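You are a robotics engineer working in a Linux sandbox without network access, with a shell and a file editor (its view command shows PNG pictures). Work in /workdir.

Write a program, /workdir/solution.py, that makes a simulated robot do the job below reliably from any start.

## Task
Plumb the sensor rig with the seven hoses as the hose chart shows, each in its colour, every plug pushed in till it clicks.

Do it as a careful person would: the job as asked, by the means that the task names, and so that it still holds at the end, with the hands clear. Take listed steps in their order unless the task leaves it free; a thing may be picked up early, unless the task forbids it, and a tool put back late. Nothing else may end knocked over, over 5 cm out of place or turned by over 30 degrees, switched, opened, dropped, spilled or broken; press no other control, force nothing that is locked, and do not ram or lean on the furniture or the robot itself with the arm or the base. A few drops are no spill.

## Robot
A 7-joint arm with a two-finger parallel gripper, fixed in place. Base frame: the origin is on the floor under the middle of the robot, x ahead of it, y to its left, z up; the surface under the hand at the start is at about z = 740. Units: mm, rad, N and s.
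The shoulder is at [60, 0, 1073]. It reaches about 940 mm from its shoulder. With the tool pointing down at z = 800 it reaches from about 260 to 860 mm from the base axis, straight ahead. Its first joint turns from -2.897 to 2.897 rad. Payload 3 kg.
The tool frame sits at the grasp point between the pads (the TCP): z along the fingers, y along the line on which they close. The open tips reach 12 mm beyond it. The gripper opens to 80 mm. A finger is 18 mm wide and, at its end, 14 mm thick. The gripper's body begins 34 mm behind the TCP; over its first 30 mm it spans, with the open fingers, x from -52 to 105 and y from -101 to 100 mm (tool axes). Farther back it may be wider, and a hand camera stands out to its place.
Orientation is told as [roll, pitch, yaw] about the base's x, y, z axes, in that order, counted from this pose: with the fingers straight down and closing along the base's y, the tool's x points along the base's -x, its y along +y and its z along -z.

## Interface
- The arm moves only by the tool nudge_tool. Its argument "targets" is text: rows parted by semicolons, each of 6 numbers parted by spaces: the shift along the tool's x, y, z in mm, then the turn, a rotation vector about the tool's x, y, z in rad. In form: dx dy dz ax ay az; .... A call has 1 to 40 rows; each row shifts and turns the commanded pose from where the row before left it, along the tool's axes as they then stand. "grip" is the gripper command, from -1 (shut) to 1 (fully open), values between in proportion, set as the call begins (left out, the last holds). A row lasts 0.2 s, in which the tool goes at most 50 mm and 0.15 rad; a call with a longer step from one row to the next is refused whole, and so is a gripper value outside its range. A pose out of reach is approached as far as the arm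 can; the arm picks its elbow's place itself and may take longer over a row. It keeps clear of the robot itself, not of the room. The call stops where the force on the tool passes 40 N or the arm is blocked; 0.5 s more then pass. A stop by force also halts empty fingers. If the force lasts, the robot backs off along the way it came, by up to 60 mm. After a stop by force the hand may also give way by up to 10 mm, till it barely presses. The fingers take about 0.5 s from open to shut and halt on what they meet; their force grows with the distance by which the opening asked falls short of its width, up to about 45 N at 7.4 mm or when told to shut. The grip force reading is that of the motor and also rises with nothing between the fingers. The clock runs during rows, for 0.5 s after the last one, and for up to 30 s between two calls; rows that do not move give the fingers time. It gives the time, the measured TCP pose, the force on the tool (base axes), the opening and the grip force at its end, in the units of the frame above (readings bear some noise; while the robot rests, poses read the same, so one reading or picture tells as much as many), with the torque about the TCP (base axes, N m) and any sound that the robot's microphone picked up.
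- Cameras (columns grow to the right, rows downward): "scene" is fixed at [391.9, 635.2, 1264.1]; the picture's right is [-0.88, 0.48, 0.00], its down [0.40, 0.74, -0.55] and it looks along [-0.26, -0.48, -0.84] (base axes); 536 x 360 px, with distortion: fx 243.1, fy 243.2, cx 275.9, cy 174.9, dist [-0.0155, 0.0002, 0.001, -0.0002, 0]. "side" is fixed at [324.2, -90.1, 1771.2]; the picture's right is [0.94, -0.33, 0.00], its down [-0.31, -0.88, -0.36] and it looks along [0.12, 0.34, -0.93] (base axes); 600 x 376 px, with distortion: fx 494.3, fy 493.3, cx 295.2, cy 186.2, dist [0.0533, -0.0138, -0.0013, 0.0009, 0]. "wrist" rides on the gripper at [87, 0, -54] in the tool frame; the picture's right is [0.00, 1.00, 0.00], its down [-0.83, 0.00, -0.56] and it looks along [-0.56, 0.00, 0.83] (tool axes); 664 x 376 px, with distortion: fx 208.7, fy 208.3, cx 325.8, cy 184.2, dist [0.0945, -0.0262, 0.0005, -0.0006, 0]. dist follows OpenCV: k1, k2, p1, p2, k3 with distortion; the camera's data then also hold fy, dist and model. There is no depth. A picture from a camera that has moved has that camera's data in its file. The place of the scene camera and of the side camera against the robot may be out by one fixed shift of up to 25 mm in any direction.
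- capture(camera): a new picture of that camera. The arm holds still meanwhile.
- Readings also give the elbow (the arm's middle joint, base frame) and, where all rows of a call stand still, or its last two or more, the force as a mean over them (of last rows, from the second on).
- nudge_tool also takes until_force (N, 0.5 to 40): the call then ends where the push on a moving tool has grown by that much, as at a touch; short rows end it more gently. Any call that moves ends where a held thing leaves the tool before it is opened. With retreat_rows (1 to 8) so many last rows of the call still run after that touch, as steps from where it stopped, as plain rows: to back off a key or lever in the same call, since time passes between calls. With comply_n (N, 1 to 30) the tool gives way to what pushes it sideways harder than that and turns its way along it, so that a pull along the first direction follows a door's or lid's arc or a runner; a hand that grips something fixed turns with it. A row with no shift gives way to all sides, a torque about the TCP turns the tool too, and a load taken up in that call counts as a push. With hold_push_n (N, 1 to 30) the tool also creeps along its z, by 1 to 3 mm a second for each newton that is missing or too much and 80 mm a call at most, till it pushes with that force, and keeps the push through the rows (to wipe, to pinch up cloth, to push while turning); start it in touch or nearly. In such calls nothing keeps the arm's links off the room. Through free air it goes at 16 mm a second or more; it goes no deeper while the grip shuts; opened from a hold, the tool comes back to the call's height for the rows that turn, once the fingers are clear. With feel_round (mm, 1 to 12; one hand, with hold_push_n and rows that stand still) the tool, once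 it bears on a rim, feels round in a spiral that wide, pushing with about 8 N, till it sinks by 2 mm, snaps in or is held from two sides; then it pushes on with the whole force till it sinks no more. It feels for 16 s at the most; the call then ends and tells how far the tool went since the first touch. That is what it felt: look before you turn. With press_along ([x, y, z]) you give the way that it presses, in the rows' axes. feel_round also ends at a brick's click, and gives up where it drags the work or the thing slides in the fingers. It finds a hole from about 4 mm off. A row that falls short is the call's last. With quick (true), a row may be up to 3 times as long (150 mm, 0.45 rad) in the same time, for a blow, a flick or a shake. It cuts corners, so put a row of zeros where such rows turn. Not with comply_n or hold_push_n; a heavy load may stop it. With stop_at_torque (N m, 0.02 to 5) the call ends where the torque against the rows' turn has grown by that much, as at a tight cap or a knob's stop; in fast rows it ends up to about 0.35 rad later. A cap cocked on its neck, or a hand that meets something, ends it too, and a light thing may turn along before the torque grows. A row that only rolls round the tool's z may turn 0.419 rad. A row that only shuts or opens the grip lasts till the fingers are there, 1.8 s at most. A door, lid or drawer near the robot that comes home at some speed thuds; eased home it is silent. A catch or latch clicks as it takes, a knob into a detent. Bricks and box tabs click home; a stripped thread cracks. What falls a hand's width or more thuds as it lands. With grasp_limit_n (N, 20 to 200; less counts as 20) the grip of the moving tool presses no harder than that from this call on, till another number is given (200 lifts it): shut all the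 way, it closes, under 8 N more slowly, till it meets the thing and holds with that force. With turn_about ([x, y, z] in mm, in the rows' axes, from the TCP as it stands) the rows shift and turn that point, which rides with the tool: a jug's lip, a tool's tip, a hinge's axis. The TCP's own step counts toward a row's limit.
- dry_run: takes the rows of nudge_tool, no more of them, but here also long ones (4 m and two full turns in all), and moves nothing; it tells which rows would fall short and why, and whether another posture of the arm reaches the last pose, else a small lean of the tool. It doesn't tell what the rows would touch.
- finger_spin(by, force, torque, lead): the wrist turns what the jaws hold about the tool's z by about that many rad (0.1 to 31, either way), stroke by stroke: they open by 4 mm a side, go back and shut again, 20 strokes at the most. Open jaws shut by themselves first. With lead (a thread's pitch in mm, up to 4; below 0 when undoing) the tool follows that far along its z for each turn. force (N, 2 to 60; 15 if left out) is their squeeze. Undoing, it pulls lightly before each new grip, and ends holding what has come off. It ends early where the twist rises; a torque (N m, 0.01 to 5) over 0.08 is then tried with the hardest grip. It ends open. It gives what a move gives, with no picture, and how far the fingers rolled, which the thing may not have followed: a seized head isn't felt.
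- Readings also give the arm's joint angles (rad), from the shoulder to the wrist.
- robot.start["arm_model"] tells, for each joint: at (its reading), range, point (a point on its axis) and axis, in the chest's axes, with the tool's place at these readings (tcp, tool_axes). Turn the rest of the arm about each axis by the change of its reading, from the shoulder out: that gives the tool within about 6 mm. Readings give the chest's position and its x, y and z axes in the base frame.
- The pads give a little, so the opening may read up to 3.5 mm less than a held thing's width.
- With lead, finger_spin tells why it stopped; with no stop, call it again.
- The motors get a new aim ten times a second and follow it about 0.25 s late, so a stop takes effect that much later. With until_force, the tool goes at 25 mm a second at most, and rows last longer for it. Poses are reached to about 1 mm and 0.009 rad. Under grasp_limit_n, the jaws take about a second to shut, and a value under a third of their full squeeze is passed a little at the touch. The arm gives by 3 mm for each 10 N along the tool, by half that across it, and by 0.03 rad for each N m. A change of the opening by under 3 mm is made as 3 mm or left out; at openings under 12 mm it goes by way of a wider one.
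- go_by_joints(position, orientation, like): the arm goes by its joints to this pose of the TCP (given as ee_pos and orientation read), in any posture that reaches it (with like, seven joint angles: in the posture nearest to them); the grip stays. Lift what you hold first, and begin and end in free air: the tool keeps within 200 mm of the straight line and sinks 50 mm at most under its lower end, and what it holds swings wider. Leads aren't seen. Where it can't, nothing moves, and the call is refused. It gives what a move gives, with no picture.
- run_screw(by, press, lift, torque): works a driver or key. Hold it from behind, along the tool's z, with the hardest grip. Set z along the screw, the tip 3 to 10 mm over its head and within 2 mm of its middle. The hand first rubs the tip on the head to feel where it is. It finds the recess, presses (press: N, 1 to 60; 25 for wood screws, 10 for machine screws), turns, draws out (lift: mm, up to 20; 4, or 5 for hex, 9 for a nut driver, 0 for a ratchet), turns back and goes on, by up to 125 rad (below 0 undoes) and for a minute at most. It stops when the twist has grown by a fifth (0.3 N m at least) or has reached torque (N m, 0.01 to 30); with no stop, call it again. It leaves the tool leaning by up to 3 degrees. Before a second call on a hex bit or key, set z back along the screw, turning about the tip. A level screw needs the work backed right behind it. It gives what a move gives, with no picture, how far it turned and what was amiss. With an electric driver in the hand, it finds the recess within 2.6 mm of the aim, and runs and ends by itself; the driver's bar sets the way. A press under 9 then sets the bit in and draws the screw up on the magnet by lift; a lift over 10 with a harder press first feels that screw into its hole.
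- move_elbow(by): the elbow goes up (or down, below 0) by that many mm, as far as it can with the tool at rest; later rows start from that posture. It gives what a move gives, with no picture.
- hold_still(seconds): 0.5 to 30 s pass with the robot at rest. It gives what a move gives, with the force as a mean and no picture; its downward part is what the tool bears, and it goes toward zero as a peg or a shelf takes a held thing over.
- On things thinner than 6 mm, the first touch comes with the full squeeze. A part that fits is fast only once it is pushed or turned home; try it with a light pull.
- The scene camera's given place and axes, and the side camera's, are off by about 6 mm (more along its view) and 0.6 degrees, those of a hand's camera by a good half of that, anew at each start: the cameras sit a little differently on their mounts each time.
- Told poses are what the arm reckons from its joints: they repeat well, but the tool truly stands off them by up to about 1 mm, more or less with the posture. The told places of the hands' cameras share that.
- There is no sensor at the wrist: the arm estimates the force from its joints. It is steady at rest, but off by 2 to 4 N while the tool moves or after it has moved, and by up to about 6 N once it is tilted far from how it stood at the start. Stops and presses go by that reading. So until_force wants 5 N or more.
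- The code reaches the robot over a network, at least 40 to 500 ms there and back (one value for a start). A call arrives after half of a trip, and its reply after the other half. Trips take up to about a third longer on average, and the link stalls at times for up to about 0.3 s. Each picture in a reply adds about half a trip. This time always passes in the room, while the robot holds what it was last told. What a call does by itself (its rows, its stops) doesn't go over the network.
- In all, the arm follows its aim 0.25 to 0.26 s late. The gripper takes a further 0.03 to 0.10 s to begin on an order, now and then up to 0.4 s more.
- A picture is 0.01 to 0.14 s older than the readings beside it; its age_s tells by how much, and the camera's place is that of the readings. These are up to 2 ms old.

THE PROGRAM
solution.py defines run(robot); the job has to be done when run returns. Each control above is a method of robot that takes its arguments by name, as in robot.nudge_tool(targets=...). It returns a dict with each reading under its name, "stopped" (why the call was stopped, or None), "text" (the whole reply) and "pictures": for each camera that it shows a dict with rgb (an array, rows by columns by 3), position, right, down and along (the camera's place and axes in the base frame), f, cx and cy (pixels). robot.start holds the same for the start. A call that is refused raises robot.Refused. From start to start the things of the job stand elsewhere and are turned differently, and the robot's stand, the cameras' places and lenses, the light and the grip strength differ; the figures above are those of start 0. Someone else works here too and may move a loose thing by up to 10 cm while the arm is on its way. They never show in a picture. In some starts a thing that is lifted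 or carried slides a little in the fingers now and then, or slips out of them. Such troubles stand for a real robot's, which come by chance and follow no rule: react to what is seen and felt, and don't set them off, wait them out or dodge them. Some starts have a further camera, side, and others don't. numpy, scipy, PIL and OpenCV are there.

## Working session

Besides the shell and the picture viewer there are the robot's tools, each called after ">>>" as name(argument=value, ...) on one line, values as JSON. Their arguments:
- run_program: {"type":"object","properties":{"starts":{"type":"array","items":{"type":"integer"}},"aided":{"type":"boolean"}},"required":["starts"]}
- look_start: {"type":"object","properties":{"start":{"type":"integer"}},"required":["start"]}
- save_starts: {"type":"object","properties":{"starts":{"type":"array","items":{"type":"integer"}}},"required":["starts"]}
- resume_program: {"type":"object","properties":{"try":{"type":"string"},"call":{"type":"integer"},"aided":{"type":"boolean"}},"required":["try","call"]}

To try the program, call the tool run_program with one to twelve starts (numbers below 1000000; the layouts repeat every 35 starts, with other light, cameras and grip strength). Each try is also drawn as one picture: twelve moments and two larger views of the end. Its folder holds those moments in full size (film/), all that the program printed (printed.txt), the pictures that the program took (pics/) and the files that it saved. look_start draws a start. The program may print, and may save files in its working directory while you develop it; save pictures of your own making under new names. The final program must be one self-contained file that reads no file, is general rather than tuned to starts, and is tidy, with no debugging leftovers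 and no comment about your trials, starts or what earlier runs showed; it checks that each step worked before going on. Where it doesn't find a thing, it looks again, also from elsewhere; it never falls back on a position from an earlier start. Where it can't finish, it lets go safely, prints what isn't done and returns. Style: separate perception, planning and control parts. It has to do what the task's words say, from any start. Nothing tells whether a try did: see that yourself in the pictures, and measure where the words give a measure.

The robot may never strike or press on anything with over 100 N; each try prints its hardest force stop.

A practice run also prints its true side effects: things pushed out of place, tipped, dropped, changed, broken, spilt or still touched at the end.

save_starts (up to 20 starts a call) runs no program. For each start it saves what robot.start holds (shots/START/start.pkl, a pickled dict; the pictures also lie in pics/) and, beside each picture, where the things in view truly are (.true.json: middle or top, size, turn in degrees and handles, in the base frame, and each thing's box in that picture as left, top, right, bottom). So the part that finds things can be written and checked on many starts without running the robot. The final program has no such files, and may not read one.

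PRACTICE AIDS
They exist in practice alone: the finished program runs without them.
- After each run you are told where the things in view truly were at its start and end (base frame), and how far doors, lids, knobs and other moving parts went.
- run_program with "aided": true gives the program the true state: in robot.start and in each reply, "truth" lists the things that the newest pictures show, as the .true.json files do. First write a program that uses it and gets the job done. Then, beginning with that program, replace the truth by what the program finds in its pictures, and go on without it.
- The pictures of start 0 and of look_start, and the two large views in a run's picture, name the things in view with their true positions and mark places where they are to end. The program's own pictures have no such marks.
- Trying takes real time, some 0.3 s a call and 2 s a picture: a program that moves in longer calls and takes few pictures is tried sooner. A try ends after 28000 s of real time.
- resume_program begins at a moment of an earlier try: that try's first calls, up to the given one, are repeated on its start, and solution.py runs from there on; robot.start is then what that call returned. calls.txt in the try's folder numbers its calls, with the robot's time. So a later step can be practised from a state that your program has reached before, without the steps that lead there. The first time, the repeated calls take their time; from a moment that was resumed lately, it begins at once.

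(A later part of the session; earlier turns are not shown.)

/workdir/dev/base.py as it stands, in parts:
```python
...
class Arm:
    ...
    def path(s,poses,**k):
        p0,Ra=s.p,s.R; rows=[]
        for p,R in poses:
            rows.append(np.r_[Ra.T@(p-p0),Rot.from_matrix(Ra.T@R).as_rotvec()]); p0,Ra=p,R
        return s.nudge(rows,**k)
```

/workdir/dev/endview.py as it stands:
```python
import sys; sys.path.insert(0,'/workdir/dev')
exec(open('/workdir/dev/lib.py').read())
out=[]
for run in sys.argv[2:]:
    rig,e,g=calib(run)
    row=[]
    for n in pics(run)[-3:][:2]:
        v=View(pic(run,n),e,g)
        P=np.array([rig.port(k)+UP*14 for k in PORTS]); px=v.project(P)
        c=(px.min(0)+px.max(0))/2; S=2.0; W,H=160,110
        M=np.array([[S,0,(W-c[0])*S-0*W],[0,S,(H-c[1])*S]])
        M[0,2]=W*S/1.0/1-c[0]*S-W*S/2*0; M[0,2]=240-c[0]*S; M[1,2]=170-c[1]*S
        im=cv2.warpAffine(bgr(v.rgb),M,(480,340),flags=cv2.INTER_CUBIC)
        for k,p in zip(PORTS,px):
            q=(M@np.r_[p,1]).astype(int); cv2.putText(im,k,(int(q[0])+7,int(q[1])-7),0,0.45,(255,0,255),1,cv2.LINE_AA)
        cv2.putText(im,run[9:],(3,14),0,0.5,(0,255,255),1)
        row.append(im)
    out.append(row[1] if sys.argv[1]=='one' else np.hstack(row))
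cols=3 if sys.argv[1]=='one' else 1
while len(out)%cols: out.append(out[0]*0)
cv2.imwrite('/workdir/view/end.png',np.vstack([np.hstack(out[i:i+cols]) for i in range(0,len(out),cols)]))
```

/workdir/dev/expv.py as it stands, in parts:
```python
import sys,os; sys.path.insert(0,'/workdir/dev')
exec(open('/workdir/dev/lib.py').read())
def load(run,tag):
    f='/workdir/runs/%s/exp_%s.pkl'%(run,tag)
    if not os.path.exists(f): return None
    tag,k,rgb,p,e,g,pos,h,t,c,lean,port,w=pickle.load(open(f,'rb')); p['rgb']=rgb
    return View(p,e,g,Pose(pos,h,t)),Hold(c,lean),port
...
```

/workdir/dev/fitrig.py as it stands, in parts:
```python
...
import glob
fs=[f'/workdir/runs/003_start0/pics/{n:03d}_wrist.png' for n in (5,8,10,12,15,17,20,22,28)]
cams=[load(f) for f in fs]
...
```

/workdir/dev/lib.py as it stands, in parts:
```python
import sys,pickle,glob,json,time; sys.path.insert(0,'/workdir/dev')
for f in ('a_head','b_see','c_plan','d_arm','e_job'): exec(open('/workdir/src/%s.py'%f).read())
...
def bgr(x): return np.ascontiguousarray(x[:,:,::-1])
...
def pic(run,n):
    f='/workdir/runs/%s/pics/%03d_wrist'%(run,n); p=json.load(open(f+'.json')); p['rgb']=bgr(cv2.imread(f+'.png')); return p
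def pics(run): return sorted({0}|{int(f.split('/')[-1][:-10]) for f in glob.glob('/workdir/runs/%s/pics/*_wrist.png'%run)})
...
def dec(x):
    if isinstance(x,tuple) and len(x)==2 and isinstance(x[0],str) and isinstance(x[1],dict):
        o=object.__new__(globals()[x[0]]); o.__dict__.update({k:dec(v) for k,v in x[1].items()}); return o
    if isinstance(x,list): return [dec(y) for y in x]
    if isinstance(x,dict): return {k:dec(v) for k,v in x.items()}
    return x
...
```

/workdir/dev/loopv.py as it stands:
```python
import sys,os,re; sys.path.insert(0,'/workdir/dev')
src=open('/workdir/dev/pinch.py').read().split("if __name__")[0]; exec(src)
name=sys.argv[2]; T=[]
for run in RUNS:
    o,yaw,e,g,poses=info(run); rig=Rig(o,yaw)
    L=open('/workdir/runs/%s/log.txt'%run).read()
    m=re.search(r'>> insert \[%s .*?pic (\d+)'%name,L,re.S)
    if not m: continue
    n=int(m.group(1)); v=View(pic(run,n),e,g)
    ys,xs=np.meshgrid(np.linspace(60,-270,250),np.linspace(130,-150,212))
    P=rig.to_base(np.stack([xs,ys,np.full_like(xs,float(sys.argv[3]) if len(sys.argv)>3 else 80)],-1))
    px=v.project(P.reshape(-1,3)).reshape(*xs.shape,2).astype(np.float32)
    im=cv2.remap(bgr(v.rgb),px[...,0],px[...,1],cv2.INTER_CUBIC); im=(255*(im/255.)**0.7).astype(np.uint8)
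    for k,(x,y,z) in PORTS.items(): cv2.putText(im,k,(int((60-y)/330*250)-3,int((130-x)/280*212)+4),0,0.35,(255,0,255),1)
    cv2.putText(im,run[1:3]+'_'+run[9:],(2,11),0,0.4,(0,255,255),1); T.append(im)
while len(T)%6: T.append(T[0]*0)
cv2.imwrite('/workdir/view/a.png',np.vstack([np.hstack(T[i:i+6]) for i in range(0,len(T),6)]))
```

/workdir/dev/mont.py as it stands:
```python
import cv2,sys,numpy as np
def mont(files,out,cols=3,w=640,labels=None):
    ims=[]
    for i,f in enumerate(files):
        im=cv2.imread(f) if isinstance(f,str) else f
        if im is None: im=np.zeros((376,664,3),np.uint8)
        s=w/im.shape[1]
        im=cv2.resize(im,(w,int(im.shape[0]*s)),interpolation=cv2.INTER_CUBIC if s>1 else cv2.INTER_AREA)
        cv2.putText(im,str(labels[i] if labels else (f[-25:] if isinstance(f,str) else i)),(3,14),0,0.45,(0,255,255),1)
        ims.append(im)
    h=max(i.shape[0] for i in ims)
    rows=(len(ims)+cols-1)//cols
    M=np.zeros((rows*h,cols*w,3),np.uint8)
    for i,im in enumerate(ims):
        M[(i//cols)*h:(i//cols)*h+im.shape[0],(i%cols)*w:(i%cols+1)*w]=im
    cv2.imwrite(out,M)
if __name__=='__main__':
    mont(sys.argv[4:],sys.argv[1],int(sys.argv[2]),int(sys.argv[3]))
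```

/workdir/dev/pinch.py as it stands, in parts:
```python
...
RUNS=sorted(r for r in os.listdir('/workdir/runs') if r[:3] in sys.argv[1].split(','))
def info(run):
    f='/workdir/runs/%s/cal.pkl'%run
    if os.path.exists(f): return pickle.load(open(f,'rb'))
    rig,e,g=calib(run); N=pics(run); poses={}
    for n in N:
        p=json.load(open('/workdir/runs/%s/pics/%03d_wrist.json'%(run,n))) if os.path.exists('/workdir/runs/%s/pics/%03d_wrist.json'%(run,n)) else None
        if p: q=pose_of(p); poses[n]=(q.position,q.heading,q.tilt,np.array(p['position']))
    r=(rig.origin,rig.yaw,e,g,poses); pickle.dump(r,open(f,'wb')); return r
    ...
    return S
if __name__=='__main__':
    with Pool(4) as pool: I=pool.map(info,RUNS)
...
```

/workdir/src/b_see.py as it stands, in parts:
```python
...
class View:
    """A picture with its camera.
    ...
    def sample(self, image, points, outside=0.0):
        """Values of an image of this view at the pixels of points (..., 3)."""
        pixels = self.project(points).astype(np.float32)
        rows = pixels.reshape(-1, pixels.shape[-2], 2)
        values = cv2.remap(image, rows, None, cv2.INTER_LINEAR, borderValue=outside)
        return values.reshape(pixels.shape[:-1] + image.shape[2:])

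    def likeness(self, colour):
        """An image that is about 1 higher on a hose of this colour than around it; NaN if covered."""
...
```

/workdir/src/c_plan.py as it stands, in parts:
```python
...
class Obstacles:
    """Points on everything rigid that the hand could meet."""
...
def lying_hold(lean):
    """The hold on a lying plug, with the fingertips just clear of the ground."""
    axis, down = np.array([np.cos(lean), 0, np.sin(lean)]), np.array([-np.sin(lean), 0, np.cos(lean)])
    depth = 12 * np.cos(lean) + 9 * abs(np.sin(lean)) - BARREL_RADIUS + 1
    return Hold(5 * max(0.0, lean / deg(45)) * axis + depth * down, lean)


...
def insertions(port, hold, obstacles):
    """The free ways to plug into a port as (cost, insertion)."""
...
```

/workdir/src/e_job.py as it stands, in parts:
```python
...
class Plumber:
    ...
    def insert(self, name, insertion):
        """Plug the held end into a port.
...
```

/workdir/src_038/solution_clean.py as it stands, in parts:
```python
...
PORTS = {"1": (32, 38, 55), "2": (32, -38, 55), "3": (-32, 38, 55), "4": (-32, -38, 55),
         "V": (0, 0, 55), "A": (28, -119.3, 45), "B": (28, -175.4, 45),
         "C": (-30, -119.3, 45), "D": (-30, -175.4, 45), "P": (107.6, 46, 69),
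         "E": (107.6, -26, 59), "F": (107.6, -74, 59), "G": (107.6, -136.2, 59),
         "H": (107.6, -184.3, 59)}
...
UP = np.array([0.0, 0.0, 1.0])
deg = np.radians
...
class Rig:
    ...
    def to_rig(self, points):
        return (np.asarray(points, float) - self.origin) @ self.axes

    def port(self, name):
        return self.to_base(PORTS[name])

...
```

View /workdir/view/a.png

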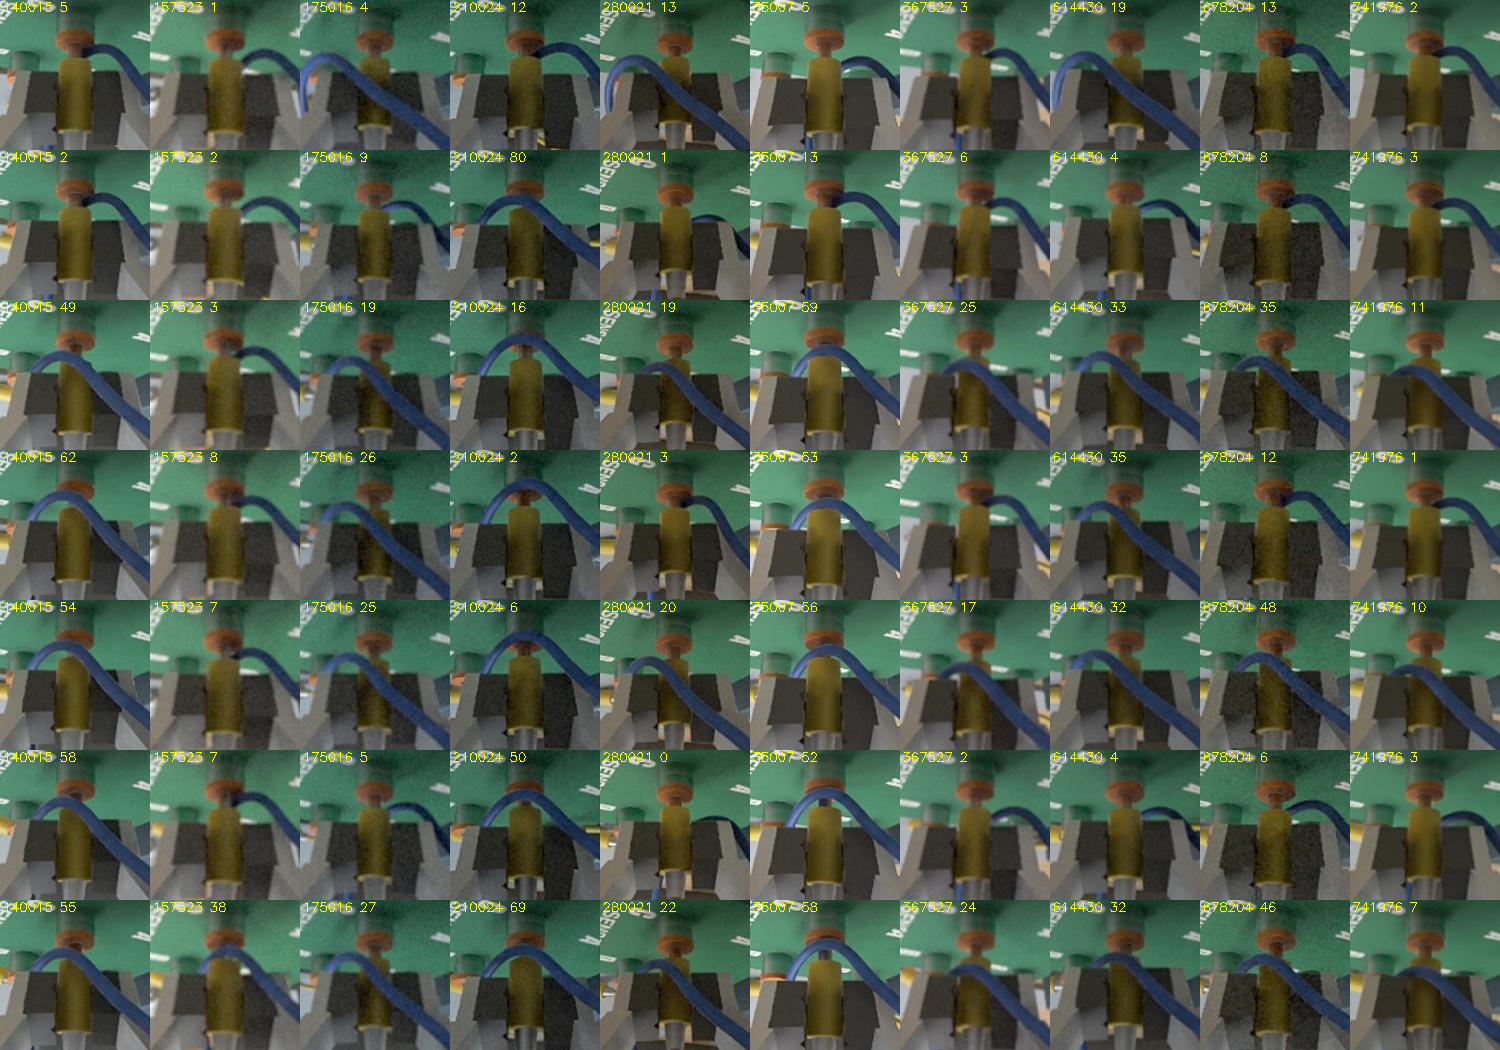

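View /workdir/runs/038_start678204/film/07_661s.png

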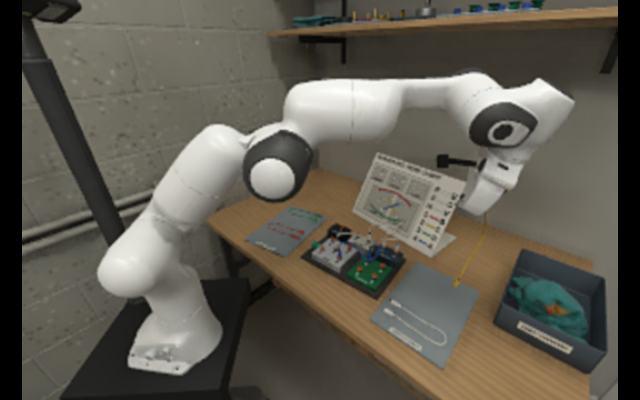

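```bash
cd /workdir && ls runs/037_start105014/pics | grep wrist.png | tr '\n' ' ' | sed 's/_wrist.png//g'; echo; ls runs/038_start678204/pics | grep wrist.png | tr '\n' ' ' | sed 's/_wrist.png//g'; echo; sed -n 139,172p runs/038_start678204/log.txt | cut -c1-200; sed -n 1,60p src/b_see.py
```

```text
000 004 008 011 015 019 022 025 029 033 036 043 046 051 054 060 070 072 074 113 117 121 124 129 135 137 140 168 172 176 178 184 192 194 196 240 243 247 249 255 260 262 264 290 293 298 300 306 314 316 318 344 348 352 354 359 366 368 370 404 407 413 415 420 428 430 432 468 471 475 478 483 487 489 491 526 529 534 536 541 551 553 555 579 582 586 588 593 597 601 603 605 638 641 647 649 654 661 663 665 698 701 705 707 713 717 722 724 726 759 762 766 768 773 782 784 786 820 823 828 830 835 839 841 843 872 875 878 
000 005 008 012 015 019 022 026 029 033 036 043 046 051 054 060 070 072 074 103 107 111 114 119 125 127 129 166 169 174 176 181 191 193 195 222 225 229 231 237 241 246 248 250 277 280 285 287 293 301 303 305 331 334 338 340 345 351 353 355 379 382 388 390 395 403 405 407 446 449 454 456 461 466 468 470 505 508 513 515 520 529 531 533 567 570 574 576 581 587 589 591 616 619 624 626 631 639 641 643 675 679 683 685 690 695 697 699 741 744 748 750 756 765 767 769 793 796 800 802 807 811 813 815 846 849 852 
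 567.4 >> insert [4 Ins(Pose([-21 -50  78] h131 t20))] call 309 q [ 0.3 -0.2  0.2  2.6 -0.3  0.4  0.8] skew 0.30
 567.4    pic 57
 570.0    pic 58
 571.4    pic 59
 571.4 sight slide -1.8 y -1.0 score 0.55 port 0.92 [-0.5 -1.1  0. ] pic 59
 580.3    turn_upright None  Hold([-6.4 -1.  10.2] 72) ball [-10.    0.1   6.5] F [ 1.6  0.5 -0.7] 
 589.0    find_hole None 0.9 1.4  ball [-1.1 -0.4  0.4] F [0.7 0.7 1.7] 
 595.6    push True   ball [-0.1 -0.2 -7.7] F [-0.5 -2.1  1.1] 10@25 16@24 16@21 18@19 1@19
 595.6 seat  -> None
 603.9 >> plug_next [yellow] call 332 q [ 0.3 -0.2  0.2  2.6 -0.4  0.4  0.9] skew 0.30
 608.3 unfold q [ 0.3 -0.2  0.2  2.6 -0.4  0.4  0.9] skew 0.30 > q [ 0.5 -0.5  0.   2.5  0.   1.1 -0.7] skew 0.02 
 613.9    pic 60
 615.7    pic 61
 615.7 loose_plugs  -> [Plug([-81 189  14] h276 r-0) Plug([-43 194  14] h278 r-0)]
 625.9    elbow q [ 0.7  0.1  0.6  2.8 -1.   1.  -0.3] skew 0.78 > q [ 0.7  0.1  0.6  2.8 -1.   1.  -0.3] skew 0.77 
 625.9    pic 62
 628.4    pic 63
 628.4 measure Plug([-81 189  16] h277 r0)  side 0.96 pic 63
 636.0    pic 64
 636.0 held slide -1.2 y 0.8 score 0.59 pic 64 
 636.0 pick  -> Plug([-81 189  16] h277 r0)
 636.0 >> lay_out [Ins(Pose([ -21 -133   68] h121 t20)) Plug([  23 -333   14] h284 r0)] call 353 q [ 0.8  0.5  0.5  2.4 -1.2  1.1 -0.2] skew 0.61
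 667.2 >> insert [C Ins(Pose([ -21 -133   68] h121 t20))] call 358 q [ 0.5  0.1 -0.2  2.5 -0.6  0.3  1. ] skew 0.07
 667.2    pic 65
 669.0    pic 66
 670.3    pic 67
 670.3 sight slide -1.9 y -0.4 score 0.60 port 0.90 [-0.3 -1.1  0. ] pic 67
 679.2    turn_upright None  Hold([-6.4 -0.4 10.1] 72) ball [-9.5 -0.6  6.1] F [ 0.9  0.9 -1. ] 
 688.0    find_hole None 0.6 1.8  ball [-0.4 -1.2  0.2] F [-0.2 -0.1  0.7] 
 697.5    push False   ball [-0.2 -0.6 -3.4] F [-2.  -3.9 -0.2] 11@26 17@24 20@24 22@24 24@24 24@23 -0@23
 701.1    regrip None   ball [-0.3 -0.7 -4.4] F [-0.3 -1.4  1.2] 
 714.1    push True   ball [-0.2 -0.7 -7.1] F [-4.4 -5.2  0.5] 13@25 22@25 27@25 28@24 30@24 31@23 32@23 26@23 28@22 0@22
 714.1 seat  -> None
 723.0 >> plug_next [yellow] call 396 q [ 0.5 -0.1 -0.2  2.5 -0.5  0.5  1. ] skew 0.07
# ======================================================================================
# Perception
# ======================================================================================

class View:
    """A picture with its camera.

    `error` is the camera's shift and turn on its mount, `gains` undo its colour cast, `pose` is that
    of the hand it rides on, and `covers` are the corner points of the hand's parts in front of it.
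    """

    def __init__(self, picture, error=np.zeros(6), gains=np.ones(3), pose=None, covers=()):
        self.picture, self.gains, self.pose, self.covers = picture, gains, pose, covers
        self.rgb = picture["rgb"]
        self._likeness = {}
        u, _, vt = np.linalg.svd(np.column_stack([picture[k] for k in ("right", "down", "along")]))
        self.told_axes = u @ vt
        self.focal = np.array([picture["f"], picture.get("fy", picture["f"])])
        self.middle = np.array([picture["cx"], picture["cy"]])
        self.lens = picture.get("dist", [0.0] * 5)
        self.correct(error)

    def correct(self, error):
        self.position = np.array(self.picture["position"], float) + self.told_axes @ error[:3]
        self.axes = self.told_axes @ Rotation.from_rotvec(error[3:]).as_matrix()

    def project(self, points):
        """Pixels of points (..., 3); what lies behind the camera lands far outside the picture."""
        local = (points - self.position) @ self.axes
        depth = np.maximum(local[..., 2], 1.0)
        x, y = local[..., 0] / depth, local[..., 1] / depth
        r2 = x * x + y * y
        k1, k2, p1, p2, k3 = self.lens[:5]
        gain = 1 + r2 * (k1 + r2 * (k2 + r2 * k3))
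        pixels = np.stack([x * gain + 2 * p1 * x * y + p2 * (r2 + 2 * x * x),
                           y * gain + 2 * p2 * x * y + p1 * (r2 + 2 * y * y)], -1)
        pixels = pixels * self.focal + self.middle
        pixels[r2 > 3.3] = -1000.0
        return pixels

    def shows(self, points, border=0):
        pixels = self.project(points)
        size = np.array(self.rgb.shape[1::-1])
        return np.all((pixels >= border) & (pixels <= size - 1 - border), axis=-1)

    def sample(self, image, points, outside=0.0):
        """Values of an image of this view at the pixels of points (..., 3)."""
        pixels = self.project(points).astype(np.float32)
        rows = pixels.reshape(-1, pixels.shape[-2], 2)
        values = cv2.remap(image, rows, None, cv2.INTER_LINEAR, borderValue=outside)
        return values.reshape(pixels.shape[:-1] + image.shape[2:])

    def likeness(self, colour):
        """An image that is about 1 higher on a hose of this colour than around it; NaN if covered."""
        if colour not in self._likeness:
            rgb = cv2.GaussianBlur(self.rgb * self.gains, (0, 0), 0.6).astype(np.float32)
            r, g, b = np.moveaxis(rgb / (rgb.max(-1, keepdims=True) + 10), -1, 0)
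            if colour == "white":
                image = np.log(rgb.min(-1) + 25) / 0.35
            else:
```

```bash
cd /workdir && sed -i 's/n=int(m.group(1));/n=pics(run)[int(m.group(1))];/' dev/loopv.py && python3 dev/loopv.py 037,038 C 85
```

```text
(no output)
```

View /workdir/view/a.png

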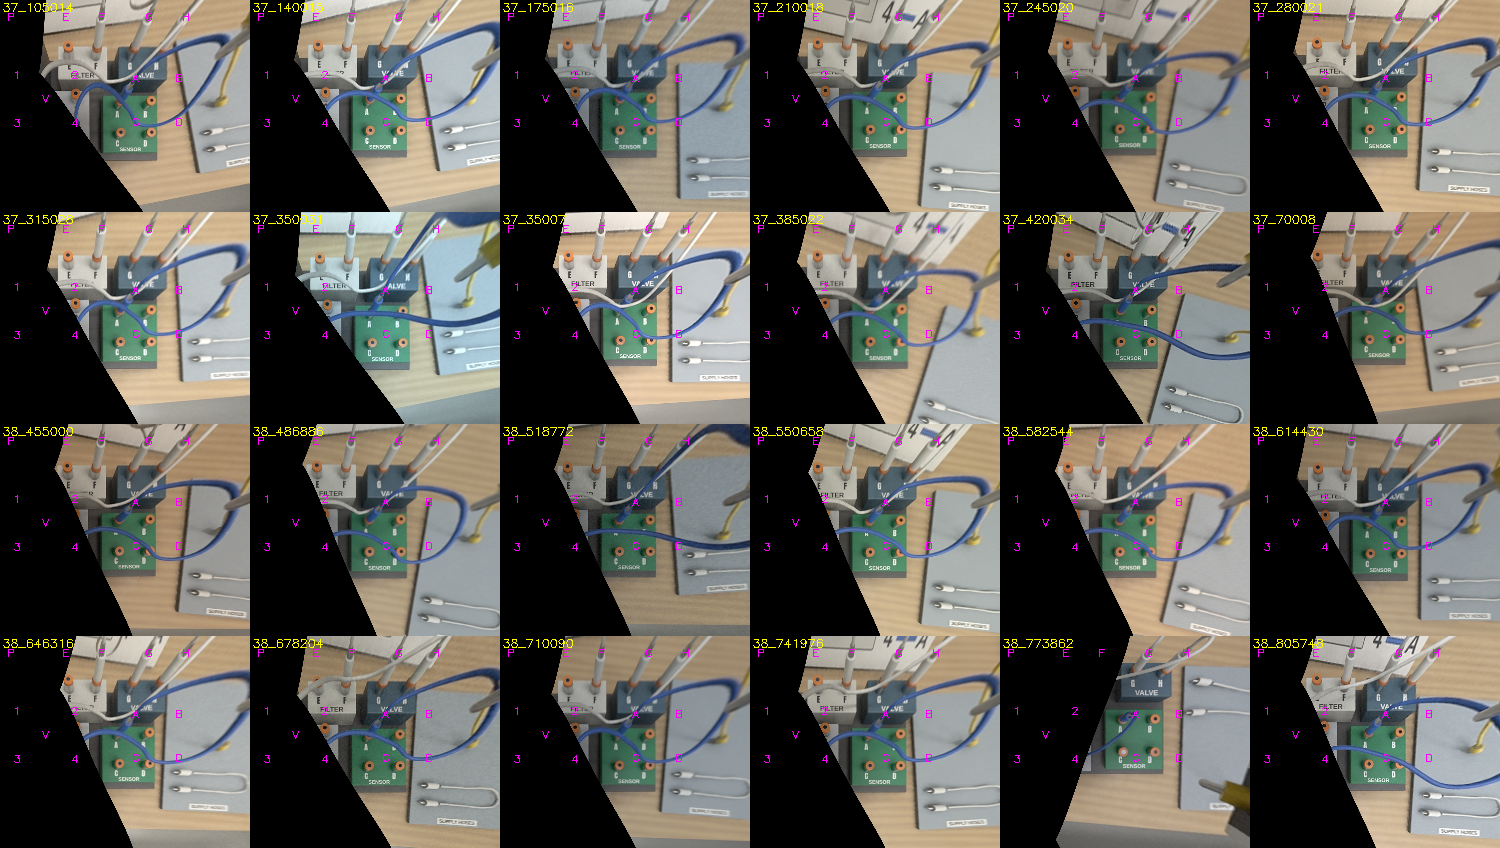

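```bash
cd /workdir && cat > dev/pv.py <<'EOF'
import sys; sys.path.insert(0,'/workdir/dev')
exec(open('/workdir/dev/lib.py').read())
run=sys.argv[1]; N=pics(run); T=[]
for k in sys.argv[2:]:
    im=bgr(pic(run,N[int(k)])['rgb']); im=(255*(im/255.)**0.8).astype(np.uint8); cv2.putText(im,k,(3,14),0,0.5,(0,255,255),1); T.append(im)
while len(T)%2: T.append(T[0]*0)
cv2.imwrite('/workdir/view/a.png',np.vstack([np.hstack(T[i:i+2]) for i in range(0,len(T),2)]))
EOF
python3 dev/pv.py 038_start678204 60 61 65 66 67 68
```

```text
(no output)
```

View /workdir/view/a.png

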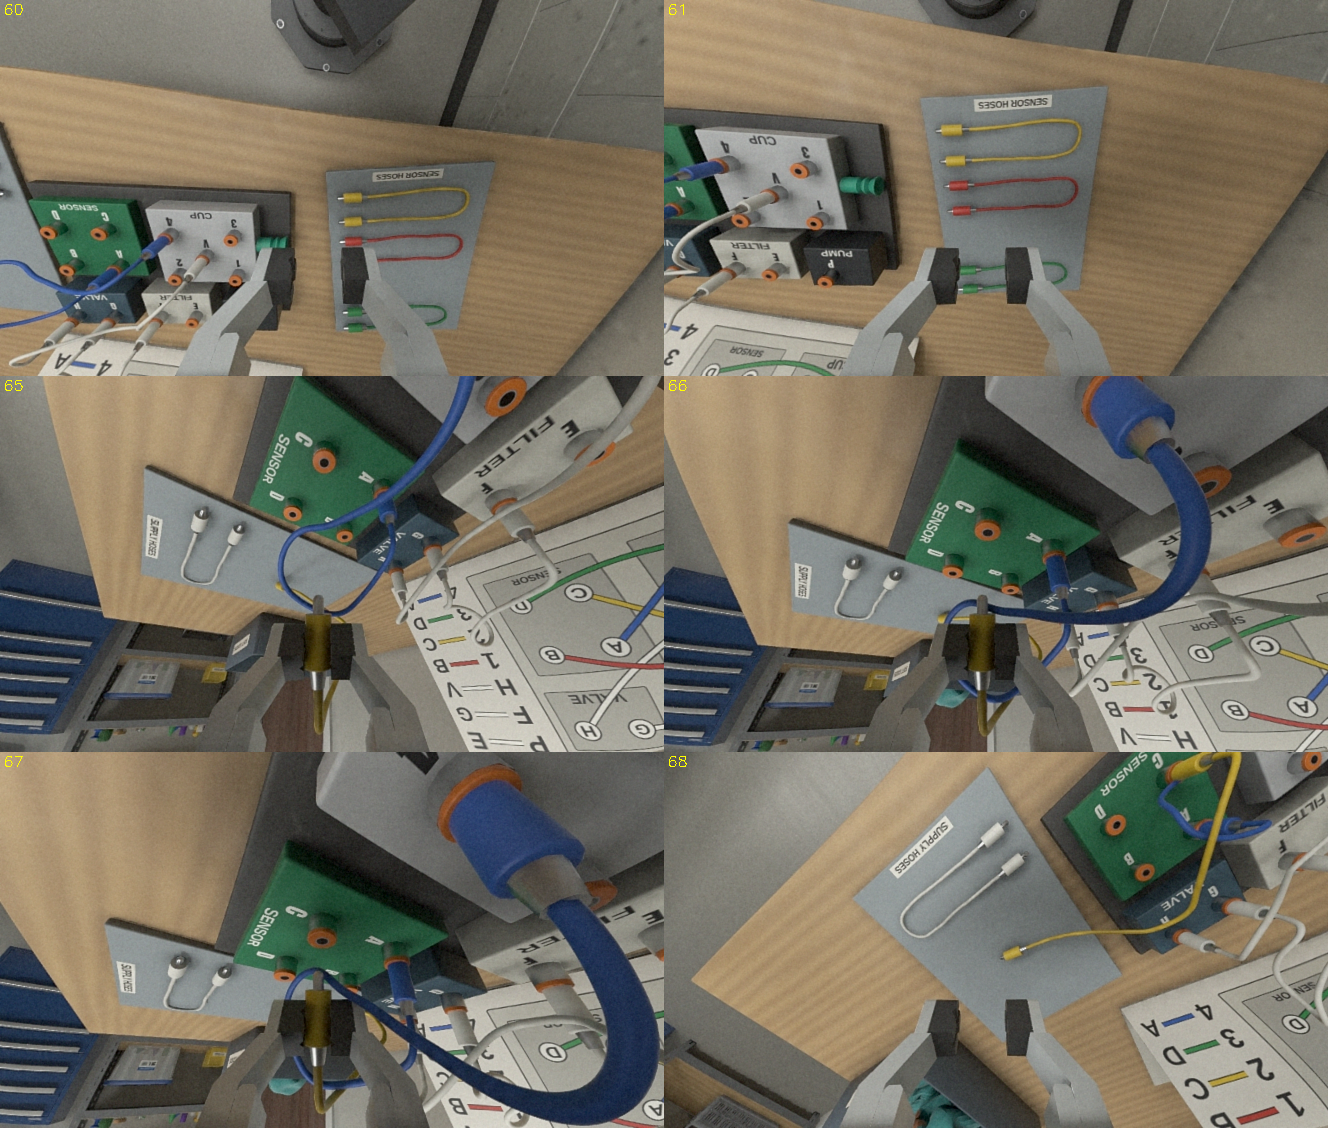

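```bash
cd /workdir && cat > dev/pushes.py <<'EOF'
import sys,os,re
R=sorted(r for r in os.listdir('/workdir/runs') if r[:3] in sys.argv[1].split(','))
for run in R:
    out=[]; cur=None
    for l in open('/workdir/runs/%s/log.txt'%run):
        m=re.search(r'>> insert \[(\w)',l)
        if m: out.append(m.group(1)+':')
        m=re.search(r'push (True|False) +ball \[ *(\S+) +(\S+) +(\S+?) *\].*\] (.*)',l)
        if m:
            f=max(int(x.split('@')[0]) for x in m.group(5).split())
            out[-1]+=('%d'%f if m.group(1)=='True' else '(%.1f)'%float(m.group(4)))+('[%.1f]'%float(m.group(4)) if out[-1][0]=='C' and m.group(1)=='True' else '')
    print(run[1:3]+'_'+run[9:].ljust(6),' '.join(out))
EOF
python3 dev/pushes.py 037,038
```

```text
37_105014 G:(-2.3)24 F:23 H:(-2.2)32 V:21 A:22 4:(-3.1)29 C:(-3.0)23[-7.7] 2:(-3.7)27 1:20 B:19 3:22 D:20 P:(-2.3)25 E:(-5.7)13
37_140015 G:(-5.5)8 F:(-3.3)25 H:21 V:21 A:21 4:(-3.3)25 C:(-4.2)27[-7.1] 2:20 1:(-4.2)26 B:(-3.3)28 3:23 D:20 P:(-2.4)28 E:19
37_175016 G:20 F:23 H:20 V:20 A:(-3.0)23 4:22 C:(-3.9)30[-9.8] 2:(-4.7)20 1:21 B:(-3.1)27 3:21 D:(-3.3)29 P:(-6.0)22 E:(-3.6)26
37_210018 G:22 F:(-3.2)22 H:(-3.8)24 V:20 A:(-3.3)24 4:19 C:21[-6.4] 2:(-3.3)26 1:(-3.1)30 B:20 3:20 D:22 P:(-3.0)24 E:21
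37_245020 G:17 F:(-3.5)24 H:(-4.6)22 V:20 A:23 4:24 C:21[-6.6] 2:20 1:21 B:22 3:22 D:20 P:20 E:17
37_280021 G:22 F:(-0.3)29 H:21 V:19 A:20 4:25 C:(-3.7)29[-5.9] 2:(-3.2)27 1:17 B:19 3:18 D:21 P:(-3.3)26 E:(-4.0)28
37_315028 G:21 F:(-4.1)25 H:(-1.5)28 V:17 A:21 4:18 C:18[-7.2] 2:22 1:(-3.3)31 B: B:19 3:21 D:19 P:16 E:19
37_350031 G:19 F:22 H:20 V:19 A:16 4:22 C:19[-7.2] 2:(-4.5)27 1:22 B:19 3:15 D:20 P:(-3.3)27 E:(-2.0)29
37_35007  G:(-3.2)29 F:(-3.3)25 H:(-2.5)21 V:22 A:20 4:17 C:(-2.7)27[-9.2] 2:(-2.3)(-8.3)22 1:(-2.9)30 B:16 3:18 D:19 P:(-4.3)32 E:22
37_385022 G:23 F:(-3.0)24 H:(-2.9)26 V:(-3.5)25 A:(-1.0)29 4:(-2.1)27 C:(-1.0)29[-10.4] 2:(-3.1)24 1:(-3.4)26 B:(-3.0)26 3:24 D:(-4.5)26 P:21 E:23
37_420034 G:(-3.1)20 F:18 H:(-1.5)24 H:(-3.9)30 V:15 A:22 4:20 C:18[-7.1] 2:19 1:(-1.9)25 B:20 3:20 D:17 P:19 E:(-4.7)21
37_70008  G:22 F:(-3.8)24 H:17 V:21 A:24 4:15 C:22[-7.0] 2:(-3.5)31 1:22 B:19 3:(-5.4)19 D:(-2.8)30 P:(-2.5)26 P:(-3.5)25 E:(-3.8)24
38_455000 G:(-4.7)21 F:18 H:(-3.2)21 V:23 A:(-6.0)25 4:21 C:(-3.8)21[-8.4] 2:19 1:18 B:(-2.7)27 3:20 D:23 P:19 E:(-3.3)25
38_486886 G:(-6.3)22 F:19 H:(-4.7)24 V:24 A:(-3.8)26 4:20 C:(-5.3)19[-7.5] 2:22 1:22 B:(-3.3)22 3:(-3.4)24 D:22 P:21 E:21
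38_518772 G:(-2.6)23 F:19 H:20 V:22 A:22 4:22 C:21[-6.9] 2:21 1:24 B:19 3:21 D:20 P:20 E:(-2.4)26
38_550658 G:20 F:(-3.5)25 H:(-2.7)29 V:(-5.8)22 A:21 4:(-3.5)22 C:(-3.0)27[-10.0] 2:(-3.5)26 1:(-2.9)25 B:17 3:(-2.8)26 D:(-3.7)26 P:22 E:(-2.8)23
38_582544 G:20 F:17 H:(-2.7)28 V:(-6.4)24 A:(-4.3)21 4:23 C:21[-7.4] 2:22 1:21 B:20 3:22 D:(-3.0)21 P:17 E:20
38_614430 G:18 F:22 H:(-5.6)15 V:18 A:16 4:22 C:25[-7.7] 2:(-3.7)28 1:20 B:16 3:(-3.7)27 D:(-4.6)19 P:20 E:16
38_646316 G:22 F:(-1.9)24 H:(-5.7)18 V:20 A:22 4:10 C:18[-5.6] 2:(-3.2)32 1:(-3.3)29 B:17 3:(-2.8)31 D:(-2.5)29 P:(-4.2)27 E:23
38_678204 G:19 F:(-4.0)24 H:21 V:22 A:20 4:18 C:(-3.4)32[-7.1] 2:(-3.3)26 1:(-4.4)20 B:22 3:(-3.5)24 D:(-3.7)31 P:20 E:(-5.8)22
38_710090 G:22 F:19 H:(-2.4)30 V:22 A:20 4:21 C:21[-7.1] 2:23 1:(-3.0)28 B: B:19 3:20 D:22 P:(-3.0)28 E:20
38_741976 G:(-3.6)24 F:21 H:22 V:19 A:19 4:24 C:(-4.2)29[-6.9] 2:(-4.8)22 1:23 B:(-3.2)25 3:22 D:(-5.2)23 P:(-2.7)25 E:22
38_773862 G:(-2.5)27 F:18 H:22 V:22 A:(-2.2)(-7.3)(-8.8) A:19 4:20 C:(-5.5)27[-8.1] 2:20 1:21 B:21 3:20 D:22 P:21 E:18
38_805748 G:19 F:22 H:15 V:21 A:22 4:(-4.9)22 C:20[-6.0] 2:20 1:22 B:15 3:(-5.0)24 D:20 P:18 E:18
```

```bash
cd /workdir && cat > dev/loop3d.py <<'EOF'
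import sys,os,re; sys.path.insert(0,'/workdir/dev')
src=open('/workdir/dev/pinch.py').read().split("if __name__")[0]; exec(src)
def trace(rig,V,colour,start):
    # beam search along the hose from a plug's top
    ims=[np.nan_to_num(np.clip(v.likeness(colour),0,1),nan=0.4).astype(np.float32) for v in V]
    rng=np.random.default_rng(0); P=np.array([[rig.port(start)+UP*34]]); D=np.array([UP]); S=np.zeros(1)
    for i in range(52):
        d=np.repeat(D,40,0)+rng.normal(size=(len(D)*40,3))*0.2; d/=np.linalg.norm(d,axis=1)[:,None]
        p=np.repeat(P,40,0); q=p[:,-1]+5*d
        sc=np.array([v.sample(im,q[None],0.3)[0] for v,im in zip(V,ims)]); s=np.repeat(S,40)+sc.min(0)+0.3*sc.mean(0)-2.0*(1-(d*np.repeat(D,40,0)).sum(1))
        o=np.argsort(-s); _,u=np.unique((q[o]/1.5).round(),axis=0,return_index=True); o=o[np.sort(u)][:300]
        P=np.concatenate([p[o],q[o][:,None]],1); D=d[o]; S=s[o]
    return rig.to_rig(P[0]),S[0]
import matplotlib; matplotlib.use('Agg'); import matplotlib.pyplot as plt
fig,ax=plt.subplots(1,2,figsize=(14,6))
for run in RUNS:
    o,yaw,e,g,poses=info(run); rig=Rig(o,yaw); N=pics(run)
    L=open('/workdir/runs/%s/log.txt'%run).read()
    k=int(re.search(r'>> insert \[C .*?pic (\d+)',L,re.S).group(1)); j=int(re.search(r'>> plug_next \[yellow.*?pic (\d+)',L,re.S).group(1))
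    V=[View(pic(run,N[i]),e,g) for i in (j,j+1,k)]
    P,s=trace(rig,V,'blue','4'); print(run,'%.0f'%s,P[np.argmin(abs(P[:35,1]+119))].round(),P[np.argmin(abs(P[:35,1]+140))].round())
    ax[0].plot(-P[:,1],P[:,0]); ax[1].plot(-P[:,1],P[:,2])
for k,(x,y,z) in PORTS.items(): ax[0].text(-y,x,k); ax[1].text(-y,z,k)
ax[0].set_xlim(0,260); ax[0].set_ylim(-80,130); ax[1].set_xlim(0,260); ax[1].set_ylim(30,220)
plt.tight_layout(); plt.savefig('/workdir/view/a.png',dpi=80)
EOF
python3 -c "import matplotlib" && python3 dev/loop3d.py 037,038 C
```

```text
Traceback (most recent call last):
  File "<string>", line 1, in <module>
    import matplotlib
ModuleNotFoundError: No module named 'matplotlib'
```

```bash
cd /workdir && python3 - <<'EOF'
s=open('dev/loop3d.py').read()
a=s.index('import matplotlib'); b=s.index('for run in RUNS')
s=s[:a]+"IM=np.full((520,1300,3),255,np.uint8); rng=np.random.default_rng(1)\ndef px(P,w): return np.stack([(-P[:,1]+20)*2.2+650*w,(130-P[:,0])*2.2 if w==0 else (240-P[:,2])*2.2],1).astype(np.int32)\n"+s[b:]
a=s.index('    ax[0].plot')
s=s[:a]+"""    c=[int(x) for x in rng.integers(0,220,3)]
    for w in (0,1): cv2.polylines(IM,[px(P,w)],False,c,1,cv2.LINE_AA)
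for k,p in PORTS.items():
    for w in (0,1): q=px(np.array([p]),w)[0]; cv2.circle(IM,tuple(q),15,(0,0,255),1); cv2.putText(IM,k,tuple(q+[-5,5]),0,0.5,(0,0,255),1)
cv2.imwrite('/workdir/view/a.png',IM)
"""
open('dev/loop3d.py','w').write(s)
EOF
python3 dev/loop3d.py 037,038 C
```

```text
037_start105014 28 [  23. -120.   54.] [  39. -131.   38.]
037_start140015 25 [ -26. -117.  104.] [ -33. -140.   97.]
037_start175016 26 [  30. -120.   83.] [  58. -141.   63.]
037_start210018 23 [-34. -39.  99.] [-34. -39.  99.]
037_start245020 27 [  25. -117.   45.] [  32. -130.   40.]
037_start280021 42 [  23. -119.   64.] [  42. -135.   34.]
037_start315028 26 [  30. -120.   80.] [  54. -140.   63.]
037_start350031 24 [ -44. -121.  137.] [ -43. -140.  130.]
037_start35007 24 [ -27. -118.   90.] [ -33. -140.   81.]
037_start385022 24 [  11. -119.   49.] [  23. -141.   24.]
037_start420034 24 [ -48. -118.  121.] [ -56. -141.  116.]
037_start70008 24 [ -19. -117.  101.] [ -23. -142.   84.]
038_start455000 33 [ -34. -121.  101.] [ -48. -140.   94.]
038_start486886 24 [ -36. -118.   92.] [ -40. -140.   73.]
038_start518772 36 [  27. -120.   47.] [  41. -138.   36.]
038_start550658 24 [ -28. -119.   97.] [ -31. -139.   82.]
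038_start582544 24 [-32. -38.  89.] [-32. -38.  89.]
038_start614430 26 [  22. -119.   58.] [  50. -134.   34.]
038_start646316 23 [-34. -40.  99.] [-34. -40.  99.]
038_start678204 30 [  27. -120.   44.] [  27. -120.   44.]
038_start710090 33 [  26. -118.   52.] [  36. -131.   42.]
038_start741976 50 [  23. -118.   52.] [  33. -126.   45.]
038_start773862 40 [  31. -119.   75.] [  31. -122.   79.]
038_start805748 37 [  25. -119.   65.] [  37. -134.   37.]
```

View /workdir/view/a.png

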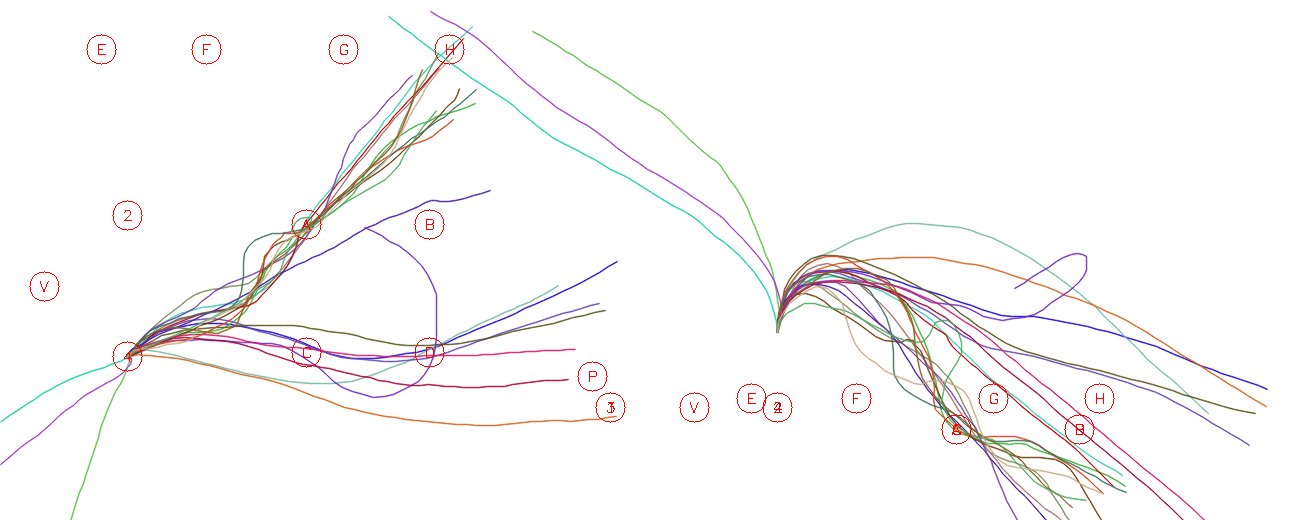

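```bash
cd /workdir && cat > dev/feas.py <<'EOF'
import sys; sys.path.insert(0,'/workdir/dev')
exec(open('/workdir/dev/lib.py').read())
for run in sys.argv[1:]:
    f=sorted(glob.glob('/workdir/runs/%s/state_*_insert.pkl'%run))[4]; s=dec(pickle.load(open(f,'rb')))['st']; rig=s['rig']
    print(run,'yaw %.0f'%np.degrees(rig.yaw),rig.origin)
    for seated,name in (('FGHV','A'),('FGHVA','4'),('FGHVA4','C'),('FGHVA4C','2'),('FGHV','C'),('FGHVC','2'),('FGHVC2','A'),('FGHVC2A','4')):
        ob=Obstacles(rig,set(seated),[],s['mats']); best={}
        for c,i in insertions(rig.port(name),lying_hold(deg(45)),ob):
            h=int(round(np.degrees(i.home.heading-rig.yaw)))%360
            if c<best.get(h,(99,))[0]: best[h]=(c,np.degrees(i.home.tilt))
        print(' ',seated,name,' '.join('%d/%d:%.0f'%(h,best[h][1],best[h][0]) for h in sorted(best) if best[h][0]<40))
EOF
python3 dev/feas.py 038_start678204 037_start140015
```

```text
038_start678204 yaw 49 [467.1 288.6 739.6]
  FGHV A 1/20:33 61/10:28 71/10:21 81/14:11 91/10:19 101/10:22 111/10:14 121/20:7 131/20:1 141/20:1 151/20:1 161/20:1 171/20:3 181/20:1 191/20:1 201/20:1 211/20:1 221/20:1 231/20:9 241/14:14 251/10:25 261/20:13 271/14:14 281/10:23 291/10:17 301/20:11 311/10:19 321/10:24 331/10:21 341/10:24 351/10:27
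  FGHVA 4 1/20:5 11/20:10 21/25:33 71/10:22 81/10:13 91/14:8 101/14:7 111/20:11 121/20:1 131/20:1 141/20:1 151/20:1 161/20:1 171/20:1 181/20:1 191/20:1 201/20:1 211/20:1 221/20:1 231/20:1 241/20:1 251/20:1 261/20:1 271/20:1 281/20:1 291/20:1 301/20:1 311/20:1 321/20:1 331/20:1 341/20:1 351/20:12
  FGHVA4 C 1/14:18 61/10:22 71/10:13 81/10:16 91/10:16 101/10:16 111/20:10 121/20:1 131/20:1 141/20:1 151/10:14 161/20:10 171/14:11 181/20:1 191/20:1 201/20:1 211/20:1 221/20:1 231/20:1 241/20:1 251/20:1 261/20:1 271/20:1 281/20:1 291/20:1 301/20:1 311/20:1 321/20:1 331/20:1 341/14:10 351/14:10
  FGHVA4C 2 1/20:3 11/20:10 21/25:34 71/10:27 81/10:13 91/14:7 101/20:1 111/20:1 121/20:1 131/20:1 141/20:1 151/20:1 161/20:1 171/20:1 181/20:6 191/20:11 201/20:1 211/20:1 221/20:1 231/20:1 241/20:1 251/20:1 261/20:1 271/20:3 281/20:1 291/20:6 301/14:12 311/14:11 321/10:13 331/10:13 341/10:13 351/14:9
  FGHV C 1/14:18 61/10:22 71/10:13 81/10:13 91/10:13 101/20:1 111/20:1 121/20:1 131/20:1 141/20:1 151/20:1 161/20:1 171/20:1 181/20:1 191/20:1 201/20:1 211/20:1 221/20:1 231/20:1 241/20:1 251/20:1 261/20:1 271/20:1 281/20:1 291/20:1 301/20:1 311/20:1 321/20:1 331/20:1 341/14:10 351/14:10
  FGHVC 2 1/20:3 11/20:10 21/25:34 71/10:27 81/10:13 91/14:7 101/20:1 111/20:1 121/20:1 131/20:1 141/20:1 151/20:1 161/20:1 171/20:1 181/20:6 191/20:11 201/20:1 211/20:1 221/20:1 231/20:1 241/20:1 251/20:1 261/20:1 271/20:3 281/20:1 291/20:6 301/14:12 311/14:11 321/10:13 331/10:13 341/10:13 351/14:9
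  FGHVC2 A 1/20:33 61/10:28 71/10:21 81/10:17 91/10:19 101/10:22 111/10:14 121/20:7 131/20:1 141/14:7 151/10:14 161/20:5 171/20:7 181/20:1 191/20:1 201/20:1 211/20:1 221/20:1 231/20:9 241/14:14 251/10:25 261/20:13 271/14:14 281/10:23 291/10:17 301/20:11 311/10:19 321/10:24 331/10:21 341/10:24 351/10:27
  FGHVC2A 4 1/20:5 11/20:10 21/25:33 71/10:22 81/10:13 91/14:8 101/14:7 111/20:11 121/20:1 131/20:1 141/20:1 151/20:1 161/20:1 171/20:1 181/20:1 191/20:1 201/20:1 211/20:1 221/20:1 231/20:1 241/20:1 251/20:1 261/20:1 271/20:1 281/20:1 291/20:1 301/20:1 311/20:1 321/20:1 331/20:1 341/20:1 351/20:12
037_start140015 yaw -12 [625.6 -43.  740. ]
  FGHV A 2/10:24 12/14:22 22/10:28 82/10:24 92/10:22 102/10:21 112/10:18 122/20:5 132/20:1 142/20:1 152/20:1 162/20:1 172/20:1 182/20:1 192/20:1 202/20:1 212/20:1 222/20:1 232/20:11 242/14:15 252/10:25 262/20:15 272/14:15 282/10:24 292/10:15 302/20:13 312/10:19 322/10:25 332/10:22 342/10:25 352/10:25
  FGHVA 4 2/20:1 12/20:1 22/20:3 32/20:10 42/25:35 92/10:21 102/10:13 112/14:13 122/20:1 132/20:1 142/20:1 152/20:1 162/20:1 172/20:1 182/20:1 192/20:1 202/20:1 212/20:1 222/20:1 232/20:1 242/20:1 252/20:1 262/20:1 272/20:1 282/20:1 292/20:1 302/20:1 312/20:1 322/20:1 332/20:1 342/20:1 352/20:14
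  FGHVA4 C 2/14:8 12/14:13 22/20:19 82/10:26 92/10:17 102/10:16 112/20:10 122/20:1 132/20:1 142/20:3 152/10:15 162/20:9 172/14:10 182/20:1 192/20:1 202/20:1 212/20:1 222/20:1 232/20:1 242/20:1 252/20:1 262/20:1 272/20:1 282/20:1 292/20:1 302/20:1 312/20:1 322/20:1 332/20:1 342/14:10 352/14:7
  FGHVA4C 2 2/20:1 12/20:1 22/20:5 32/20:17 92/10:19 102/14:10 112/20:3 122/20:1 132/20:1 142/20:1 152/20:1 162/20:1 172/20:1 182/20:7 192/20:10 202/20:1 212/20:1 222/20:1 232/20:1 242/20:1 252/20:1 262/20:1 272/20:4 282/20:1 292/14:8 302/14:11 312/14:11 322/10:13 332/10:13 342/10:13 352/14:7
  FGHV C 2/14:8 12/14:9 22/14:17 32/20:35 82/10:23 92/10:14 102/14:7 112/20:3 122/20:1 132/20:1 142/20:3 152/20:1 162/20:1 172/20:1 182/20:1 192/20:1 202/20:1 212/20:1 222/20:1 232/20:1 242/20:1 252/20:1 262/20:1 272/20:1 282/20:1 292/20:1 302/20:1 312/20:1 322/20:1 332/20:1 342/14:10 352/14:7
  FGHVC 2 2/20:1 12/20:1 22/20:5 32/20:17 92/10:19 102/14:10 112/20:3 122/20:1 132/20:1 142/20:1 152/20:1 162/20:1 172/20:1 182/20:7 192/20:10 202/20:1 212/20:1 222/20:1 232/20:1 242/20:1 252/20:1 262/20:1 272/20:4 282/20:1 292/14:8 302/14:11 312/14:11 322/10:13 332/10:13 342/10:13 352/14:7
  FGHVC2 A 2/10:24 12/14:22 22/10:28 82/10:24 92/10:22 102/10:21 112/10:18 122/20:5 132/20:1 142/14:10 152/10:13 162/20:6 172/20:5 182/20:1 192/20:1 202/20:1 212/20:1 222/20:1 232/20:11 242/14:15 252/10:25 262/20:15 272/14:15 282/10:24 292/10:15 302/20:13 312/10:19 322/10:25 332/10:22 342/10:25 352/10:25
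  FGHVC2A 4 2/20:1 12/20:1 22/20:3 32/20:10 42/20:36 92/10:21 102/10:13 112/14:13 122/20:1 132/20:1 142/20:1 152/20:1 162/20:1 172/20:1 182/20:1 192/20:1 202/20:1 212/20:1 222/20:1 232/20:1 242/20:1 252/20:1 262/20:1 272/20:1 282/20:1 292/20:1 302/20:1 312/20:1 322/20:1 332/20:1 342/20:1 352/20:14
```

```bash
cd /workdir && python3 dev/endview.py one 038_start455000 038_start486886 038_start518772 038_start614430 038_start678204 037_start350031
```

```text
(no output)
```

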